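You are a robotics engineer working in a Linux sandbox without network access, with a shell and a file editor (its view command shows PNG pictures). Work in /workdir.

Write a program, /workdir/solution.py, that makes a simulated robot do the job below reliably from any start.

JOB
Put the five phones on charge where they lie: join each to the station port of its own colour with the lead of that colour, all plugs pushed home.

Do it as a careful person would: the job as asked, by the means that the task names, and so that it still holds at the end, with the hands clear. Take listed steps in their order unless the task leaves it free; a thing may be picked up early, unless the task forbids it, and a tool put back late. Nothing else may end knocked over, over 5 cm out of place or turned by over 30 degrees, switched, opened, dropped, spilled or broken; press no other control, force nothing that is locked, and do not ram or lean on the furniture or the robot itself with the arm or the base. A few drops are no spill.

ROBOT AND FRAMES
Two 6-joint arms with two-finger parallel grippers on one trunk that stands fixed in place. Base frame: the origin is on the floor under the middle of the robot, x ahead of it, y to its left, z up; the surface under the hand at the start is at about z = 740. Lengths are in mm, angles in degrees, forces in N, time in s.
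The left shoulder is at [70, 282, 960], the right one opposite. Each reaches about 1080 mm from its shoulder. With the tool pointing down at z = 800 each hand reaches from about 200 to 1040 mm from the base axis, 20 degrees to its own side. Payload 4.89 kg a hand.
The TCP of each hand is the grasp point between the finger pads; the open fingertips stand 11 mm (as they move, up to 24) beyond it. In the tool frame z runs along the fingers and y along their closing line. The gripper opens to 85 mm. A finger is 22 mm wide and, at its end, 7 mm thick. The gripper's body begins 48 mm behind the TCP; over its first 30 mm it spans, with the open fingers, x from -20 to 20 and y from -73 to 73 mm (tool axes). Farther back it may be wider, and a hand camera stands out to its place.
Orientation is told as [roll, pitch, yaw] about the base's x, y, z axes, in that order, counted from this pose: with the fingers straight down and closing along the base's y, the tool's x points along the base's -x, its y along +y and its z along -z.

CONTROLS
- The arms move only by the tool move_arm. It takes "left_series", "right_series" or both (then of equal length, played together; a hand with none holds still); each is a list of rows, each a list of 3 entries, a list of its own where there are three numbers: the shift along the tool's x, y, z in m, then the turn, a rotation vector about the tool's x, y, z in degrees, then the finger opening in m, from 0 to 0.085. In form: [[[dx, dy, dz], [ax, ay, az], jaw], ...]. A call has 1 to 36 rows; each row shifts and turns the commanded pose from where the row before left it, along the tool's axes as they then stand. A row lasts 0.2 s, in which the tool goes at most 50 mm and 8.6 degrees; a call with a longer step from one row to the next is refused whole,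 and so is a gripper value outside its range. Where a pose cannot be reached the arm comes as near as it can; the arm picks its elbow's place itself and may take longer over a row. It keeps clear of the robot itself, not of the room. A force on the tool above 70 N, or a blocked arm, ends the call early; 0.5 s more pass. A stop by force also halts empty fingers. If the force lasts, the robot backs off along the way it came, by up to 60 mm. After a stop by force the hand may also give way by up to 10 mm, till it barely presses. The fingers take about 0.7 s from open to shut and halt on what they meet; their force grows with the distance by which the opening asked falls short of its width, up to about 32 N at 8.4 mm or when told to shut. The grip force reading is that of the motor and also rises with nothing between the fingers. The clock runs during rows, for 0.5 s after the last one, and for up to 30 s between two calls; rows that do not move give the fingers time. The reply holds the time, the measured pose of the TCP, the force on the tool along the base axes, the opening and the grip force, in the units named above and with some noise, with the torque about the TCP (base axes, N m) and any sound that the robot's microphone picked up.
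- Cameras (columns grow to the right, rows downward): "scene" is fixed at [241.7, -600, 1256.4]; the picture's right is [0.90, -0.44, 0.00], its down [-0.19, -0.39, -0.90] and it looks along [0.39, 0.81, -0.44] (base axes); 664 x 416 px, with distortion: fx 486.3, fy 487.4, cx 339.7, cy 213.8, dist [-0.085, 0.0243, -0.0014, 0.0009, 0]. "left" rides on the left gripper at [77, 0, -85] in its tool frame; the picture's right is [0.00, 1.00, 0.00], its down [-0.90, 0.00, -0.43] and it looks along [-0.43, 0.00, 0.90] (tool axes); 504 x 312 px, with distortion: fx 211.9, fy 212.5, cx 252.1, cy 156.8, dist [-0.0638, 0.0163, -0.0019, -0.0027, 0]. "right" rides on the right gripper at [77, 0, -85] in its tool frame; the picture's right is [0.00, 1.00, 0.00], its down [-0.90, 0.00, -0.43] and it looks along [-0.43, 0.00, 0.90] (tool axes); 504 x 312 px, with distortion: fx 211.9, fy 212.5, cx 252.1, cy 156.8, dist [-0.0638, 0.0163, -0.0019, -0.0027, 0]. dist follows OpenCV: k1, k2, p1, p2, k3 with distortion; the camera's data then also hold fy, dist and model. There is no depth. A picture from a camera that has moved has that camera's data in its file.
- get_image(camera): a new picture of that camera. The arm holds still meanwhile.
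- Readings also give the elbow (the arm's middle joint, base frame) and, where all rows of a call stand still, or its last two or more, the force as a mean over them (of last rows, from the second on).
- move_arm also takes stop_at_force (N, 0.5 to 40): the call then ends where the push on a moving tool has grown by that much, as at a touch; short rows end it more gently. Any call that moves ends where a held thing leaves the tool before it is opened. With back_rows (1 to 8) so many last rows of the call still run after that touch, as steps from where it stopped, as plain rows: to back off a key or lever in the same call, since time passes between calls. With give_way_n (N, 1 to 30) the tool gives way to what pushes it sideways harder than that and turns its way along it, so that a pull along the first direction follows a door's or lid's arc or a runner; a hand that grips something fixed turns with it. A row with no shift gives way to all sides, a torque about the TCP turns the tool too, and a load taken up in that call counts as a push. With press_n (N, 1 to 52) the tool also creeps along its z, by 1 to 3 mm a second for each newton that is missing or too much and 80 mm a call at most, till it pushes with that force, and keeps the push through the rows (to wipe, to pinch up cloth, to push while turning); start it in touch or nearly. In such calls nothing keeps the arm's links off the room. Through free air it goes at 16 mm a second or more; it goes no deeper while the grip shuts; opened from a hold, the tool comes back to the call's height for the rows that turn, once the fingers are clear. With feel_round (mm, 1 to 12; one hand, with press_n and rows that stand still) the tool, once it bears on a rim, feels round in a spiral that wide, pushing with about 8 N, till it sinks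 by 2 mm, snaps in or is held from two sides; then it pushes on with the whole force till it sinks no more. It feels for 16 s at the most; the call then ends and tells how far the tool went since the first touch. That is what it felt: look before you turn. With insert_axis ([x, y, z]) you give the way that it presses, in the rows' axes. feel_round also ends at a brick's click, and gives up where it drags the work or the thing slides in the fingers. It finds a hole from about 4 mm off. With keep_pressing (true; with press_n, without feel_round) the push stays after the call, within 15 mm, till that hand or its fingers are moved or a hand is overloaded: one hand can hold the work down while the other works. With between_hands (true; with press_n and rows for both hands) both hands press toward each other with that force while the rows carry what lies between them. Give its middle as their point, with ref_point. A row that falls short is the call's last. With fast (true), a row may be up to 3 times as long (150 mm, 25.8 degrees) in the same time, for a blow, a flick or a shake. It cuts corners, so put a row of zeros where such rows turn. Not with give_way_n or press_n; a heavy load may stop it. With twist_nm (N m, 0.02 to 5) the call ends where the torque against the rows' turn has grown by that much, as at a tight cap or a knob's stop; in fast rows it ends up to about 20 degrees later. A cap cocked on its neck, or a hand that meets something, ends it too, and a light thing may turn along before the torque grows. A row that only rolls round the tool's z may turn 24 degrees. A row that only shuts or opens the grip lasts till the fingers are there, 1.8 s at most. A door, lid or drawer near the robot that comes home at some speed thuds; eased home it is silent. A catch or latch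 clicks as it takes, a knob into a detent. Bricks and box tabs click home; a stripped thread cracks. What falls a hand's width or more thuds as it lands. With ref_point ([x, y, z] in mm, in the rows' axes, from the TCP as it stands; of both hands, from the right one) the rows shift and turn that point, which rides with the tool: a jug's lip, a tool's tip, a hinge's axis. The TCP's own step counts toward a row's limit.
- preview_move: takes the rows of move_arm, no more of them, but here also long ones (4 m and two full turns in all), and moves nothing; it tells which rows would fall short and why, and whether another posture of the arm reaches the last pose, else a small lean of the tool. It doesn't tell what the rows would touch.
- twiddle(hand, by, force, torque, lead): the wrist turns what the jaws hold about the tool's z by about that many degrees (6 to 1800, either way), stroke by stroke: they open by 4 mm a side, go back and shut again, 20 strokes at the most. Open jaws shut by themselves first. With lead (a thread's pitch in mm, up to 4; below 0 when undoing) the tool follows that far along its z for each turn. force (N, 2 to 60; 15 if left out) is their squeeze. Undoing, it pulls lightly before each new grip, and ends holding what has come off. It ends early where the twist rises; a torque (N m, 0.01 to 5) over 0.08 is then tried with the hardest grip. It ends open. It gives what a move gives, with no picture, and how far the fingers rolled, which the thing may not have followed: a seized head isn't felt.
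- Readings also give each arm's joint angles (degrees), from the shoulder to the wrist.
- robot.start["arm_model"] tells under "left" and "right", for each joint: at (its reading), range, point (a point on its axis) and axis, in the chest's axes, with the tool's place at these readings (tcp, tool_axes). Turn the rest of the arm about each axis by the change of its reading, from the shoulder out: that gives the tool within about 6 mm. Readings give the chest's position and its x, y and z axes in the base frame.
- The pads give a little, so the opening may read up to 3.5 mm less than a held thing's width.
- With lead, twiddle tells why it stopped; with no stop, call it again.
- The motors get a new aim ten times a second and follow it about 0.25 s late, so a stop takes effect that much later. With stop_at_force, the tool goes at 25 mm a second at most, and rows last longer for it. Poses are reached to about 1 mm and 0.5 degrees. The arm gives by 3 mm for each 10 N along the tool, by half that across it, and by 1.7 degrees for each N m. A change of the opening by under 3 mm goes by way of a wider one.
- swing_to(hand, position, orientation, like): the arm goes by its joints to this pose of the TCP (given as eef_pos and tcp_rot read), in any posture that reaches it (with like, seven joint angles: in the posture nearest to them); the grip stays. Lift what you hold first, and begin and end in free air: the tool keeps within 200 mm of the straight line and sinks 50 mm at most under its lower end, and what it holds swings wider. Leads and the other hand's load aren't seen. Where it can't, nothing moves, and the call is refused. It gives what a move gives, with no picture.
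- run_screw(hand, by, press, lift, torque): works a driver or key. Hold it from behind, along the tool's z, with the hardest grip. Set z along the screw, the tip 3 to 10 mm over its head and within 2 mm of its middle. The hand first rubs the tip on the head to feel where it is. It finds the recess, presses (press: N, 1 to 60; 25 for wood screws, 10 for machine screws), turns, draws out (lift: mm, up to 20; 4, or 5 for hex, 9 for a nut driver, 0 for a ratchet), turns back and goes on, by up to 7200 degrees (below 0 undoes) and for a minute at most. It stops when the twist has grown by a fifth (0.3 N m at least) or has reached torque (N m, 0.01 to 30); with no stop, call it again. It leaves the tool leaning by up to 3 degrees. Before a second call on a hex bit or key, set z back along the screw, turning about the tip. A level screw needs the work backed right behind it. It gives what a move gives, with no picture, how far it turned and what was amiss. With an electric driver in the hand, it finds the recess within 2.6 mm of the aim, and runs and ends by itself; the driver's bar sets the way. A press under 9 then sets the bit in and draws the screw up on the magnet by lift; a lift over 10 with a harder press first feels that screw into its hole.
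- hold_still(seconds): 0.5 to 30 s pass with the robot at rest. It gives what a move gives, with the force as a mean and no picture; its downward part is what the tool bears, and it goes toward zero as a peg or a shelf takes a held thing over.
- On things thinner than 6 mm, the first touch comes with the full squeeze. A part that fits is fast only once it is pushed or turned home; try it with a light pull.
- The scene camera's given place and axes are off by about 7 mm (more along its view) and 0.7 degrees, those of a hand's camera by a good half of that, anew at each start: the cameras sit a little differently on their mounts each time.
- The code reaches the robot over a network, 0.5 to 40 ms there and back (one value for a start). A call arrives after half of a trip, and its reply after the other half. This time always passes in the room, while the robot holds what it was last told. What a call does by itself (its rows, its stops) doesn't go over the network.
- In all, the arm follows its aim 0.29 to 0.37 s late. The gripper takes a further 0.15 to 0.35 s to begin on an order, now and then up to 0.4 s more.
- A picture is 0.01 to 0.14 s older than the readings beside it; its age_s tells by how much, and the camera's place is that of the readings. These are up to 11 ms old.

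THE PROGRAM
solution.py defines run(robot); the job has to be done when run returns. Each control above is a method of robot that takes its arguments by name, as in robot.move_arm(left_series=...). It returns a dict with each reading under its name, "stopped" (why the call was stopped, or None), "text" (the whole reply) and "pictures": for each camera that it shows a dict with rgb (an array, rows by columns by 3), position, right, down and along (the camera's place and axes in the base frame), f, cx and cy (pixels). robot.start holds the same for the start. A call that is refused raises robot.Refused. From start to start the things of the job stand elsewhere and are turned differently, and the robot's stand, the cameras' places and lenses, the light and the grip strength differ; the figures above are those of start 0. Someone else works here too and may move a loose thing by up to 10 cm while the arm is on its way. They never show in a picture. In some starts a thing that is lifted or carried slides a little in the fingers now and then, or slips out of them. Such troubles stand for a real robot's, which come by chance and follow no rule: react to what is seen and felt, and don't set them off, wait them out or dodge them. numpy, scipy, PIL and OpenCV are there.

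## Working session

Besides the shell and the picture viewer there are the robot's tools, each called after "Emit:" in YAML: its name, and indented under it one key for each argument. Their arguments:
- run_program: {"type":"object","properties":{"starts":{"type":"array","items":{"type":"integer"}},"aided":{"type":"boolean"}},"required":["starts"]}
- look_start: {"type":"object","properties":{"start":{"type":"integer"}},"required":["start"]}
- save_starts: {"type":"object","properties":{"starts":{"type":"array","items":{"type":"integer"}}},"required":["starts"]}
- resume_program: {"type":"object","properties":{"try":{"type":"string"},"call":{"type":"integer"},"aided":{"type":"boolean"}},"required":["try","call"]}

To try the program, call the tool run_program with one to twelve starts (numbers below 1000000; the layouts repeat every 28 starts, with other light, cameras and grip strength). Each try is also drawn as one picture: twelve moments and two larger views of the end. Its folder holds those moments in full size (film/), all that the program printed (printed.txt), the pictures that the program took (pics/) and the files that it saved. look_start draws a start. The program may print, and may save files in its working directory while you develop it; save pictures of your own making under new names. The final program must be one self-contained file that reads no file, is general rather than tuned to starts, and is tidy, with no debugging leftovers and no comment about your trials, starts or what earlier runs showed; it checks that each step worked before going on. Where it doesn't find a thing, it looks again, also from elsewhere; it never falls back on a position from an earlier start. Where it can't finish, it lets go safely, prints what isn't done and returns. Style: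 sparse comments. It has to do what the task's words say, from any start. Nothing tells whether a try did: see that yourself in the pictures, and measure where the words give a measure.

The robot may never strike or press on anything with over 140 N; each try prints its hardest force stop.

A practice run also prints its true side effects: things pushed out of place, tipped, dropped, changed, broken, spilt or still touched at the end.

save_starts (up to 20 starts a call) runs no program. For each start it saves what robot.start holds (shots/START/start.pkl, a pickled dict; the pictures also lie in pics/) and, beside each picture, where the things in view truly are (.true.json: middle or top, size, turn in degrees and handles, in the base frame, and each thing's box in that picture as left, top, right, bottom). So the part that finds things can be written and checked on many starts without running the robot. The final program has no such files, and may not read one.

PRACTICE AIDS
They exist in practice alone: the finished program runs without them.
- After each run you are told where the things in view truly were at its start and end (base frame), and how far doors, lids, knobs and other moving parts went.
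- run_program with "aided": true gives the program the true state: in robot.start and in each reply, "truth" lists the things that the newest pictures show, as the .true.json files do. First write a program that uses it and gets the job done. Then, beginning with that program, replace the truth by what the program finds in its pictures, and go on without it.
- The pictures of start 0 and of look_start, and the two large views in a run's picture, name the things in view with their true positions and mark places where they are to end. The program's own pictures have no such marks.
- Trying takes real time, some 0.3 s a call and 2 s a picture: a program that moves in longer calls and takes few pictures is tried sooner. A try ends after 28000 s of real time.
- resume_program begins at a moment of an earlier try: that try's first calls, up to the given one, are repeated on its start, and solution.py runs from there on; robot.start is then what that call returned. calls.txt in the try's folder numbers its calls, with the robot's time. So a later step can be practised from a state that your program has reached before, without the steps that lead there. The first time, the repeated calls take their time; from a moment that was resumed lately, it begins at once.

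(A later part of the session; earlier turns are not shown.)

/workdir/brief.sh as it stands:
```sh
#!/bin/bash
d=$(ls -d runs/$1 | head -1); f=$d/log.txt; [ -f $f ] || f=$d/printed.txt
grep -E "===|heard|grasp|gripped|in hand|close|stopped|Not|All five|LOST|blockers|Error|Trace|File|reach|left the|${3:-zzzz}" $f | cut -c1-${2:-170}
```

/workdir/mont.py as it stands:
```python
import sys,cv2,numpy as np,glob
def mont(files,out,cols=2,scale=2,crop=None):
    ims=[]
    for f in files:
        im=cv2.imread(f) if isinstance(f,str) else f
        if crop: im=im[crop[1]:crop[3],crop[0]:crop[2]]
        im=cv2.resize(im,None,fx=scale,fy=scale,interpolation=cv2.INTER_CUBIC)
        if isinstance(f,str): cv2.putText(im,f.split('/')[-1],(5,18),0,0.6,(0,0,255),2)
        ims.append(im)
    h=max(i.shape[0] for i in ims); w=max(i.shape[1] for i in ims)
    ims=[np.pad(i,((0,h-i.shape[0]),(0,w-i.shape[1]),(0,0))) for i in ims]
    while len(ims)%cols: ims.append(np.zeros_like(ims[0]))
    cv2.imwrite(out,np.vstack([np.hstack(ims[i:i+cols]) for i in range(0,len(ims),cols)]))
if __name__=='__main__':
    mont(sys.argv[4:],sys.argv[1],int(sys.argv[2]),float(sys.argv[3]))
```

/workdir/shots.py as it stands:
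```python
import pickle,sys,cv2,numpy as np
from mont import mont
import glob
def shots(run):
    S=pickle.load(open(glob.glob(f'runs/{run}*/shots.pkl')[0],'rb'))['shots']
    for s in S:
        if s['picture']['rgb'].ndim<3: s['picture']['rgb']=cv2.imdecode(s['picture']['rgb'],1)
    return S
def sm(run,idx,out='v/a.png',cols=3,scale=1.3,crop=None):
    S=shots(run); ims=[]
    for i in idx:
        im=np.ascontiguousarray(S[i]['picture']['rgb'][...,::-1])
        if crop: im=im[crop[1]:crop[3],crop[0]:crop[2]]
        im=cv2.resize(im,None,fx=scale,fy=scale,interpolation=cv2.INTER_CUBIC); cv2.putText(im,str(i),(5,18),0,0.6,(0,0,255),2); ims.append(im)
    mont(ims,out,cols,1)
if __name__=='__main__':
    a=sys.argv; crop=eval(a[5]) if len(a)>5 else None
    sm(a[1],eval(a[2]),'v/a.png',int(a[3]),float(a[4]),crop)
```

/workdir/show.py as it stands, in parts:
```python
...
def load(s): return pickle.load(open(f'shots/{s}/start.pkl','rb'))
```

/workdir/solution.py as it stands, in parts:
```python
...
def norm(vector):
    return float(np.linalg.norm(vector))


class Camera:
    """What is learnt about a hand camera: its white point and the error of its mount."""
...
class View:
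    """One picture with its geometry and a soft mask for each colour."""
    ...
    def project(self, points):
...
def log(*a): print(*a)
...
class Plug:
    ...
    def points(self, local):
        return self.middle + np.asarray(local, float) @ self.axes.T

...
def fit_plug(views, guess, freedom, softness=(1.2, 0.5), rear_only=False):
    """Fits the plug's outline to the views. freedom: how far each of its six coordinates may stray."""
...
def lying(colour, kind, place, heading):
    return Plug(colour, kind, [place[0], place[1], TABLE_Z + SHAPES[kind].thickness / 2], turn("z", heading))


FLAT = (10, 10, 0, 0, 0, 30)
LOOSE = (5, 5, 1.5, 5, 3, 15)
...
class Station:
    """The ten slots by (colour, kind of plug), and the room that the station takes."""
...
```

View /workdir/v/a.png

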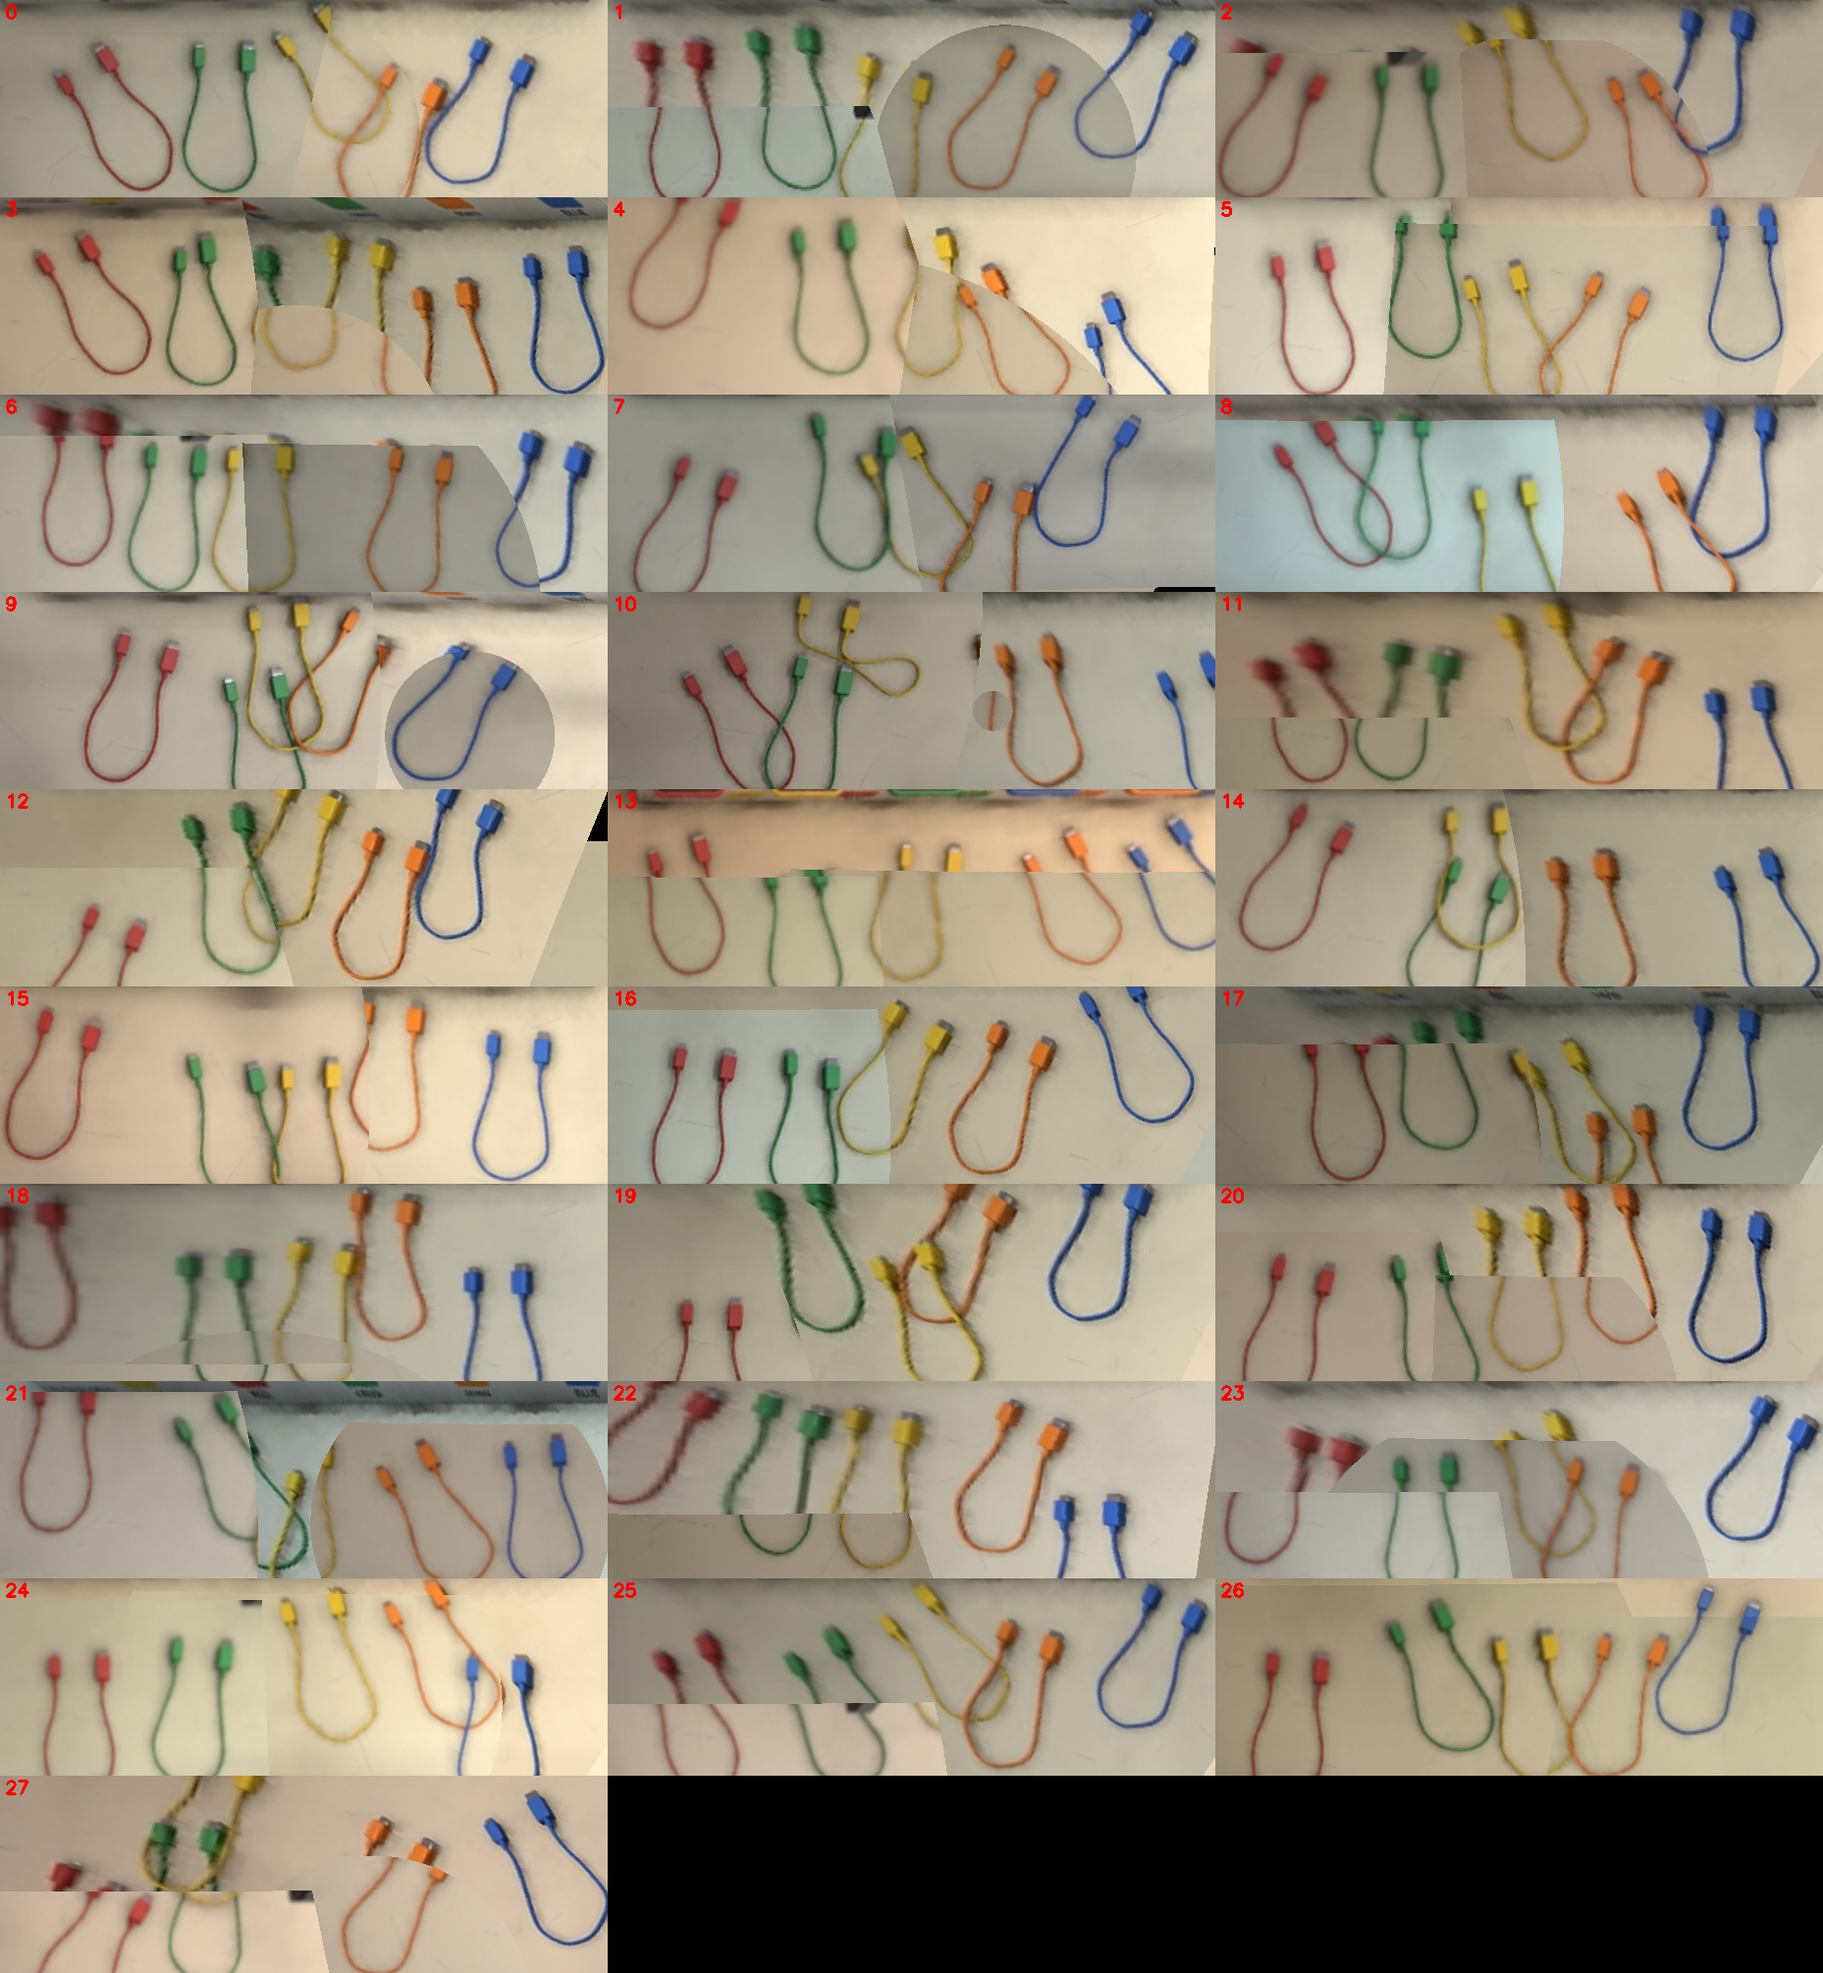

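```bash
cd /workdir; ./brief.sh 012_start7 150 | grep -v "^in hand" | cut -c1-150 | sed 's/rows {.press_n.: /press /'; echo; ./brief.sh 012_start9 150 | grep -A8 -E "=== start green"
```

```text
blockers {'yellow': {'red'}, 'red': {'green', 'yellow'}, 'green': {'orange', 'yellow'}, 'orange': {'blue'}, 'blue': set()} covered ['yellow', 'blue'] 
=== start red False 0 t 53
grasp <red wide [656.3 303.9 744.2] h-22.0 p0.0 r0.0 m0.014> (10, 8.0, 4.5, False, True) 0.0
close <red wide [656.2 303.8 745.3] h-22.4 p-2.6 r-1.1 m0.013> over 0.5
gripped 16.6 short 0.5
  l 3 rows {'stop_at_force': 3} -> [385.7 313.3 766.8] [-0.2, -10.0, 90.1] F[ 0.2 -0.8  1. ] w16.6 t83.2 stopped in row 3 (left hand): the force on th
blockers {'yellow': set(), 'red': {'green', 'yellow'}, 'green': {'orange', 'yellow', 'red'}, 'orange': {'blue'}, 'blue': set()} covered ['yellow', 'bl
=== start green False 0 t 90
grasp <green wide [703.8 124.7 744.2] h-2.9 p0.0 r0.0 m0.013> (0, 2, 2.5, False, False) 0.0
close <green wide [703.8 124.5 745.9] h-3.1 p-2.3 r0.1 m0.014> over 1.3
gripped 16.4 short 0.5
blockers {'yellow': set(), 'red': {'yellow'}, 'green': {'orange', 'yellow', 'red'}, 'orange': {'green', 'blue'}, 'blue': set()} covered ['yellow', 'gr
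=== start yellow True 0 t 122
grasp <yellow wide [697.9  88.6 744.2] h26.7 p0.0 r0.0 m0.013> (10, 8.0, 4.5, False, True) 0.0
close <yellow wide [697.8  88.6 745.1] h26.7 p-1.8 r-0.1 m0.010> over 0.6
gripped 16.5 short -0.4
  l 8 press 15} -> [746.  291.5 793.6] [0.0, -9.5, -0.2] F[-8.53  1.8  -0.85] w16.5 t155.6  heard: snap
blockers {'red': set(), 'green': {'orange', 'red'}, 'orange': {'green', 'blue'}, 'blue': set()} covered ['green', 'orange'] -> red
=== start red True 0 t 164
grasp <red wide [387.  325.1 744.2] h108.1 p0.0 r0.0 m0.009> (10, 8.0, 4.5, False, True) 0.0
close <red wide [386.6 325.  745.8] h108.0 p-8.5 r1.1 m0.026> over -0.1
gripped 16.2 short -1.3
  l 8 press 15} -> [746.7 167.5 791.3] [0.0, -9.8, -0.2] F[-8.57  0.82  0.62] w16.2 t201.2  heard: snap
blockers {'green': {'orange'}, 'orange': {'green', 'blue'}, 'blue': set()} covered ['green', 'orange', 'blue'] -> blue
=== start blue True 0 t 209
grasp <blue wide [ 712.  -143.5  744.2] h-31.4 p0.0 r0.0 m0.010> (10, 8.0, 4.5, False, True) 0.0
close <blue wide [ 711.9 -143.6  744.7] h-31.6 p-2.0 r-0.4 m0.011> over 0.1
gripped 16.6 short 0.6
  r 8 press 15} -> [ 746.3 -204.1  794.7] [-0.1, -9.7, 0.0] F[-8.41  1.35  1.25] w16.6 t247.7  heard: snap
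blockers {'green': {'orange'}, 'orange': {'green'}} covered ['green', 'orange'] -> green
=== start green False 0 t 259
grasp <green wide [695.1  44.5 744.2] h5.6 p0.0 r0.0 m0.009> (10, 8.0, 4.5, False, True) 0.0
close <green wide [695.1  44.6 747.5] h5.4 p-9.0 r-0.5 m0.013> over 1.6
gripped 16.3 short -1.2
  l 3 rows {'stop_at_force': 3} -> [385.9 315.  766. ] [0.0, -9.9, 89.9] F[-0.1  0.4 -0.1] w16.3 t285.7 stopped in row 3 (left hand): the force on the
blockers {'green': {'orange'}, 'orange': set()} covered [] -> orange
=== start orange True 0 t 292
grasp <orange wide [636.2 -32.1 744.2] h-14.7 p0.0 r0.0 m0.012> (10, 8.0, 4.5, False, True) 0.0
close <orange wide [636.1 -32.1 744.2] h-15.1 p-2.9 r-0.7 m0.010> over -0.6
  r 4 rows {'stop_at_force': 4} -> [626.7 -30.1 765.6] [0.0, -10.2, -14.7] F[-0.2  0.6  0.7] w24.5 t306.8 stopped in row 4 (right hand): the force on 
gripped 16.4 short -0.3
  r 8 press 15} -> [747.2 -80.  793.6] [0.1, -9.5, -0.1] F[-8.88 -0.36  3.54] w16.4 t329.2  heard: snap
blockers {'green': set()} covered [] -> green
=== start green True 0 t 340
grasp <green wide [387.4 323.1 744.2] h103.2 p0.0 r0.0 m0.011> (10, 8.0, 4.5, False, True) 0.0
close <green wide [387.2 323.  746.1] h103.2 p-10.4 r0.2 m0.016> over -0.1
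gripped 16.4 short -1.4
  l 8 press 15} -> [747.7  43.6 791.7] [0.0, -9.4, -0.1] F[-8.84  1.53  1.56] w16.4 t377.6  heard: snap
=== finish ('yellow', 'small') 0 t 383
grasp <yellow small [501.9 415.7 744.2] h130.5 p0.0 r0.0 m0.010> (4, 3.5, 4.5, False, True) 0.0
close <yellow small [501.8 415.3 745.3] h130.2 p-3.4 r-1.5 m0.021> over 0.5
  l 4 rows {'stop_at_force': 4} -> [506.8 410.9 764.7] [-0.1, -3.8, 130.4] F[ 0.7 -0.1  0.4] w21.2 t398.0 stopped in row 4 (left hand): the force on t
gripped 12.4 short 0.4
  l 8 press 15} -> [743.4 229.6 830.4] [0.0, -3.0, 0.1] F[-8.99  0.38  1.62] w12.6 t414.5  heard: snap
=== finish ('red', 'small') 0 t 420
grasp <red small [484.6 269.5 744.2] h139.3 p0.0 r0.0 m0.013> (4, 3.5, 4.5, False, True) 0.0
close <red small [483.8 269.3 743.7] h139.7 p11.3 r-2.8 m0.039> over -2.4
  l 4 rows {'stop_at_force': 4} -> [491.8 263.7 766.1] [0.0, -15.1, 139.4] F[-1.  -0.5  0.1] w21.2 t435.4 stopped in row 4 (left hand): the force on t
gripped 12.6 short 0.2
  l 3 rows {'stop_at_force': 3} -> [554.3 249.8 770.2] [-0.1, -3.8, 90.1] F[ 0.2 -0.5  2.1] w12.9 t476.1 stopped in row 3 (left hand): the force on th
=== finish ('red', 'small') 0 t 479
grasp <red small [554.1 254.3 744.2] h89.5 p0.0 r0.0 m0.011> (4, 3.5, 4.5, False, True) 0.0
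close <red small [554.  254.3 744.6] h89.7 p-0.7 r-2.3 m0.016> over 0.1
gripped 12.7 short -0.2
  l 8 press 15} -> [745.1 354.2 830. ] [0.1, -3.7, -0.2] F[-9.63 -1.75  3.97] w12.7 t511.1  heard: snap
=== finish ('green', 'small') 0 t 517
grasp <green small [487.8 150.4 744.2] h136.8 p0.0 r0.0 m0.014> (4, 3.5, 4.5, False, True) 0.0
close <green small [487.2 150.4 743.6] h136.8 p8.4 r-2.9 m0.029> over -2.1
gripped 12.4 short -0.7
  l 3 rows {'stop_at_force': 3} -> [555.9 123.4 768.5] [-0.3, -3.7, 90.2] F[-0.2 -0.6  1.2] w12.9 t568.7 stopped in row 3 (left hand): the force on th
=== finish ('green', 'small') 0 t 572
grasp <green small [557.3 130.3 744.2] h95.1 p0.0 r0.0 m0.011> (4, 3.5, 4.5, False, True) 0.0
close <green small [556.8 130.3 744.1] h95.4 p-1.6 r1.1 m0.025> over -0.4
gripped 12.5 short -0.6
  l 8 press 15} -> [744.1 106.  829.7] [0.0, -3.5, -0.3] F[-9.49  0.16  2.39] w12.8 t602.8  heard: snap
=== finish ('orange', 'small') 0 t 608
grasp <orange small [502.3  35.4 744.2] h129.0 p0.0 r0.0 m0.012> (4, 3.5, 4.5, False, True) 0.0
close <orange small [502.2  35.1 745.6] h128.6 p-3.0 r-1.2 m0.015> over 0.9
gripped 12.4 short -0.8
  r 8 press 15} -> [ 744.9 -142.3  829.7] [0.1, -3.1, -0.2] F[-9.4  -0.11  1.84] w12.4 t644.7  heard: snap
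=== finish ('blue', 'small') 0 t 650
grasp <blue small [508.4 -86.6 744.2] h121.7 p0.0 r0.0 m0.010> (4, 3.5, 4.5, False, True) 0.0
close <blue small [508.3 -86.7 745. ] h121.6 p-0.1 r-0.5 m0.012> over 0.8
gripped 12.4 short -0.1
  r 8 press 15} -> [745.6 -18.1 829.9] [0.2, -3.4, 0.0] F[-9.72 -0.21  2.18] w13.0 t679.5  heard: snap
All five phones are on charge.

=== start green False 0 t 136
grasp <green wide [666.5 151.7 744.2] h11.4 p0.0 r0.0 m0.010> (0, -8, 4.5, False, False) 0.0
close <green wide [666.4 151.6 745.7] h11.2 p-5.8 r-0.7 m0.012> over 0.3
gripped 16.4 short -0.8
  l 3 rows {'stop_at_force': 3} -> [704.6  43.6 772.6] [-0.2, 0.0, 0.0] F[ 0.4 -0.3  0.2] w16.4 t161.9 stopped in row 3 (left hand): the force on the 
blockers {'yellow': set(), 'red': {'yellow', 'orange'}, 'green': {'orange'}, 'orange': {'green'}} covered ['yellow', 'orange'] -> green
=== start green False 0 t 167
grasp <green wide [695.   46.6 744.2] h6.3 p0.0 r0.0 m0.024> (42, 16, 4.5, False, False) 8.5
blockers {'yellow': set(), 'red': {'yellow', 'orange'}, 'green': {'orange'}, 'orange': {'green'}} covered ['yellow', 'orange'] -> yellow
=== start yellow True 0 t 173
grasp <yellow wide [719.7 126.7 744.2] h-5.3 p0.0 r0.0 m0.014> (10, 8.0, 4.5, False, True) 0.0
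close <yellow wide [719.6 126.7 745.5] h-5.8 p-4.8 r-1.1 m0.012> over 0.3
gripped 16.4 short 0.3
in hand [ 1.26 -0.44  0.  ] 0.018260865135844854
  l 8 rows {'press_n': 15} -> [746.2 291.6 794.7] [0.1, -9.6, -0.1] F[-8.46  1.25  3.23] w16.4 t205.2  heard: snap
--
=== start green True 1 t 256
grasp <green wide [613.6 138.7 744.2] h64.9 p0.0 r0.0 m0.010> (10, 8.0, 4.5, False, True) 0.0
close <green wide [613.8 138.6 746.4] h64.3 p-10.2 r-1.4 m0.016> over 0.2
gripped 16.7 short -0.3
in hand [0.83 0.29 0.  ] 0.01697740417374823
  l 8 rows {'press_n': 15} -> [746.4  43.6 792.8] [0.2, -9.7, -0.2] F[-8.92  1.73  0.85] w16.7 t288.6  heard: snap
blockers {'red': set(), 'orange': set()} covered [] -> red
=== start red True 0 t 296
grasp <red wide [385.3 323.3 744.2] h105.4 p0.0 r0.0 m0.009> (10, 8.0, 4.5, False, True) 0.0
```

```bash
cd /workdir; grep -E "mount" runs/012_start7/printed.txt; grep -B12 -A14 -E "close <red small \[483.8" runs/012_start7/printed.txt | cut -c1-170; grep -h "^close" runs/012_start*/printed.txt | awk '{k=$3; for(i=1;i<=NF;i++){if($i~/^p/)p=substr($i,2); if($i=="over")o=$(i+1)}; print k,p,o}' | sort -k2 -n | awk '{printf "%s:%s/%s ",substr($1,1,1),$2,$3}'
```

```text
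left mount [ 2.27  3.51  0.57  0.   -0.24 -0.01] rms 0.110
right mount [ 3.56 -3.58  6.48 -0.11  0.15 -0.19] rms 0.161
  l 2 rows  -> [743.5 229.7 830.4] [0.0, -3.0, 0.1] F[-0.22 -0.14 -0.04] w20.5 t418.6  
  l 4 rows  -> [744.9 228.9 876.2] [0.1, -3.7, 0.1] F[ 0.1  0.  -0.1] w20.5 t420.1  
=== finish ('red', 'small') 0 t 420
  l 5 rows  -> [713.3 355.6 868.4] [0.0, -32.4, -0.1] F[-0.3 -0.2  0. ] w85.1 t421.9  
  shot 57 left 
phone ('red', 'small') [759.48 354.42 809.  ] [759.85 354.55 809.  ]
  l 8 rows  -> [559.7 268.2 844.8] [0.1, 10.8, -0.2] F[-0.4  0.2 -0.6] w85.1 t424.2  
  shot 58 left 
    spot <red small [484.6 269.5 744.2] h139.3 p0.0 r0.0 m0.013> [0.075, 0.09, 0.013, 0.201]
grasp <red small [484.6 269.5 744.2] h139.3 p0.0 r0.0 m0.013> (4, 3.5, 4.5, False, True) 0.0
  l 23 rows  -> [493.3 266.  803.3] [0.0, -4.1, 139.3] F[-0.5  0.2  0.3] w60.6 t430.5  
  shot 59 left 
close <red small [483.8 269.3 743.7] h139.7 p11.3 r-2.8 m0.039> over -2.4
  l 8 rows  -> [494.9 259.3 786.1] [0.0, -15.1, 139.4] F[-0.14  0.11  0.08] w21.2 t433.5  
  l 4 rows {'stop_at_force': 4} -> [491.8 263.7 766.1] [0.0, -15.1, 139.4] F[-1.  -0.5  0.1] w21.2 t435.4 stopped in row 4 (left hand): the force on the tool changed by a
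  l 1 rows  -> [491.5 263.  767.1] [0.0, -15.1, 139.4] F[ 0.7 -0.2  0.2] w21.2 t436.2  
  l 3 rows  -> [491.4 263.  767.1] [0.0, -15.1, 139.4] F[-0.14  0.2  -0.13] w12.6 t437.9  
gripped 12.6 short 0.2
  shot 60 left 
in hand [-2.45  0.08 -0.  ] 0.051497242411366995
  l 24 rows  -> [712.5 355.3 859.9] [0.2, -4.0, 0.3] F[ 0.2 -0.1  0. ] w12.6 t443.6  
  l 2 rows  -> [723.7 355.4 830.9] [-0.2, -3.7, -0.2] F[ 0.2 -0.2 -0.3] w12.6 t444.6  
  shot 61 left 
before insert [-0.65  0.37  0.  ] 0.08102098959391266
  l 6 rows  -> [735.4 355.2 832.6] [-0.2, -3.7, -0.2] F[ 0.12 -0.19  0.14] w12.6 t446.6  
  l 2 rows  -> [735.1 354.4 831.5] [-0.2, -3.7, -0.2] F[-0.3  0.7 -0.1] w12.6 t447.7  
  l 7 rows {'press_n': 7} -> [739.6 354.  831.2] [-0.1, -3.2, -0.2] F[-4.58 -0.08  0.23] w12.6 t449.8  
s:-34.8/-11.4 s:-30.0/-16.6 w:-11.6/-12.7 w:-11.5/-1.1 w:-10.6/-0.0 w:-10.5/-0.2 w:-10.4/-0.1 w:-10.4/-0.1 w:-10.2/0.2 w:-10.0/-0.4 w:-9.9/-0.3 w:-9.0/1.6 w:-8.9/0.2 w:-8.6/0.3 w:-8.5/-0.1 w:-8.5/0.3 w:-8.5/0.8 w:-8.0/0.1 w:-7.8/-1.3 w:-7.3/-1.0 w:-7.0/-2.8 w:-6.6/-2.7 s:-6.4/-0.0 w:-6.1/-12.0 s:-5.9/-0.3 w:-5.8/0.3 s:-5.4/0.6 w:-5.1/-3.6 w:-5.0/0.3 s:-4.8/0.3 w:-4.8/0.3 s:-4.7/0.8 s:-4.6/0.3 w:-4.6/-0.8 w:-4.6/-1.1 w:-4.6/0.8 w:-4.5/0.1 w:-4.3/-1.0 s:-4.2/0.8 s:-4.1/-0.2 w:-4.1/0.2 s:-4.0/0.6 s:-3.9/1.0 s:-3.8/-0.0 s:-3.8/-0.5 s:-3.7/-0.1 s:-3.7/-0.4 s:-3.7/0.0 w:-3.7/0.3 w:-3.7/0.4 s:-3.5/1.4 s:-3.4/0.5 w:-3.4/-0.3 w:-3.4/-0.3 w:-3.3/-0.2 w:-3.3/0.8 s:-3.2/-0.0 w:-3.2/0.0 s:-3.1/0.2 s:-3.1/1.6 w:-3.1/0.3 s:-3.0/0.9 w:-3.0/0.6 s:-2.9/0.3 w:-2.9/-0.6 w:-2.9/0.5 s:-2.8/0.3 w:-2.8/-0.7 w:-2.8/0.7 s:-2.6/1.6 w:-2.6/-0.4 w:-2.6/0.5 w:-2.5/0.2 w:-2.5/0.5 w:-2.5/0.7 w:-2.4/-0.1 w:-2.4/0.2 w:-2.4/0.2 s:-2.3/-0.1 w:-2.3/1.3 w:-2.2/0.4 w:-2.2/0.6 s:-2.1/0.1 s:-2.1/0.3 w:-2.1/-0.3 s:-2.0/1.2 w:-2.0/-0.2 w:-2.0/0.1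 s:-1.9/-0.3 s:-1.9/-0.7 w:-1.9/0.2 w:-1.9/0.4 w:-1.9/0.8 s:-1.8/-0.0 s:-1.8/0.6 w:-1.8/-0.0 w:-1.8/0.3 w:-1.8/0.6 s:-1.7/-0.7 w:-1.7/0.0 s:-1.6/-0.4 w:-1.5/-0.2 s:-1.4/0.0 s:-1.4/0.8 s:-1.3/-0.1 s:-1.3/-0.3 w:-1.3/-0.1 w:-1.3/0.9 s:-1.2/0.4 s:-1.1/0.2 w:-1.1/0.1 w:-1.1/0.2 s:-1.0/-0.2 w:-0.9/1.6 s:-0.8/0.1 s:-0.8/0.9 s:-0.7/0.1 s:-0.5/0.2 s:-0.5/1.5 w:-0.5/0.6 s:-0.4/0.0 s:-0.4/0.2 w:-0.4/0.9 w:-0.3/0.2 s:-0.1/0.8 w:-0.1/0.1 w:-0.0/0.1 w:0.0/0.2 s:0.1/0.2 w:0.1/0.7 s:0.2/0.6 s:0.3/-0.1 s:0.3/-1.0 s:0.3/-1.1 s:0.4/-13.1 s:0.9/1.0 s:1.2/5.3 s:2.4/-1.1 w:4.3/-14.0 s:4.9/-22.0 s:7.7/-3.1 s:7.8/-26.2 w:7.9/-16.0 s:8.4/-2.1 s:11.3/-2.4 s:17.0/-30.1 s:17.7/-18.2 s:19.4/-19.2 
```

```bash
cd /workdir; cat > off.py <<'E'
from solution import *
import re,glob,pickle,os
def shots(run):
    S=pickle.load(open(f'runs/{run}/shots.pkl','rb'))['shots']
    for s in S:
        if s['picture']['rgb'].ndim<3: s['picture']['rgb']=cv2.imdecode(s['picture']['rgb'],1)
    return S
def logfile(run):
    return f'runs/{run}/log.txt' if os.path.exists(f'runs/{run}/log.txt') else f'runs/{run}/printed.txt'
def view_of(s):
    c=Camera(); c.white=s['white']; c.mount=s['mount']; return View(s['picture'],c)
def station_of(run):
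    slots={}
    for l in open(logfile(run)):
        m=re.match(r"\s+slot \('(\w+)', '(\w+)'\) \[(.*)\] (\d+)",l)
        if m and int(m[4])>=2: slots.setdefault((m[1],m[2]),[]).append((np.array(m[3].split(),float),int(m[4])**2))
    return Station({k:np.average([p for p,_ in v],0,[w for _,w in v]) for k,v in slots.items()})
def closes(run):
    """(overhead idx, close idx, plug) for each grasp"""
    out=[];last=None;pend=None
    for l in open(logfile(run)):
        m=re.match(r"\s+shot (\d+)",l)
        if m:
            if pend: out.append((last,int(m[1]),pend)); pend=None
            last=int(m[1])
        if l.startswith('==='): pend=None
        m=re.match(r"grasp <(\w+) (\w+) \[(.*)\] h(\S+)",l)
        if m: pend=lying(m[1],m[2],np.array(m[3].split(),float),float(m[4]))
    return out
def overlay(view,plugs,size=260,half=30):
    c=view.project(plugs[0].middle); r=half*view.picture['f']/norm(plugs[0].middle-view.origin); s=size/2/r
    M=np.array([[s,0,size/2-s*c[0]],[0,s,size/2-s*c[1]]])
    im=cv2.warpAffine(np.ascontiguousarray(view.picture['rgb'][...,::-1]),M,(size,size),flags=cv2.INTER_CUBIC)
    for p,col in zip(plugs,((255,255,255),(255,255,0))):
        for part in (p.shape.body,p.shape.collar,p.shape.metal):
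            uv=view.project(p.points(part))*s+M[:,2]
            cv2.polylines(im,[cv2.convexHull((uv*16).astype(np.int32))],True,col,1,cv2.LINE_AA,4)
    return im
E
sed -i "s#glob.glob(f'runs/{run}\*/shots.pkl')\[0\]#f'runs/{run}/shots.pkl'#" shots.py
cat > t6.py <<'E'
from off import *
import solution; solution.log=lambda *a:None
from mont import mont
ims=[]
for run in sorted(os.listdir('runs')):
    if not run.startswith('012') or run=='012_start2': continue
    S=shots(run)
    for a,b,g in closes(run):
        V=[view_of(S[a]),view_of(S[b])]
        p=fit_plug(V,g,LOOSE)
        if p is not None and (p.pitch>4 or p.over_table<-1.5):
            f=fit_plug(V,g,FLAT); print(run,a,b,p,'over %.1f'%p.over_table,'flat',f)
            ims+= [overlay(V[0],[p]),overlay(V[1],[p]),overlay(V[1],[f]), overlay(view_of(S[b+1]),[f])]
mont(ims,'v/a.png',4,1.3)
E
python3 t6.py
```

```text
012_start7 58 59 <red small [483.8 269.3 743.7] h139.6 p11.3 r-2.5 m0.039> over -2.4 flat <red small [483.9 269.2 744.2] h139.4 p0.0 r0.0 m0.045>
012_start7 68 69 <green small [487.2 150.4 743.6] h136.8 p8.3 r-2.9 m0.029> over -2.0 flat <green small [487.3 150.3 744.2] h136.9 p0.0 r0.0 m0.033>
012_start8 61 62 <yellow small [438.8 444.7 742.6] h136.7 p7.7 r-4.6 m0.029> over -3.1 flat <yellow small [439.2 444.2 744.2] h136.8 p0.0 r0.0 m0.037>
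```

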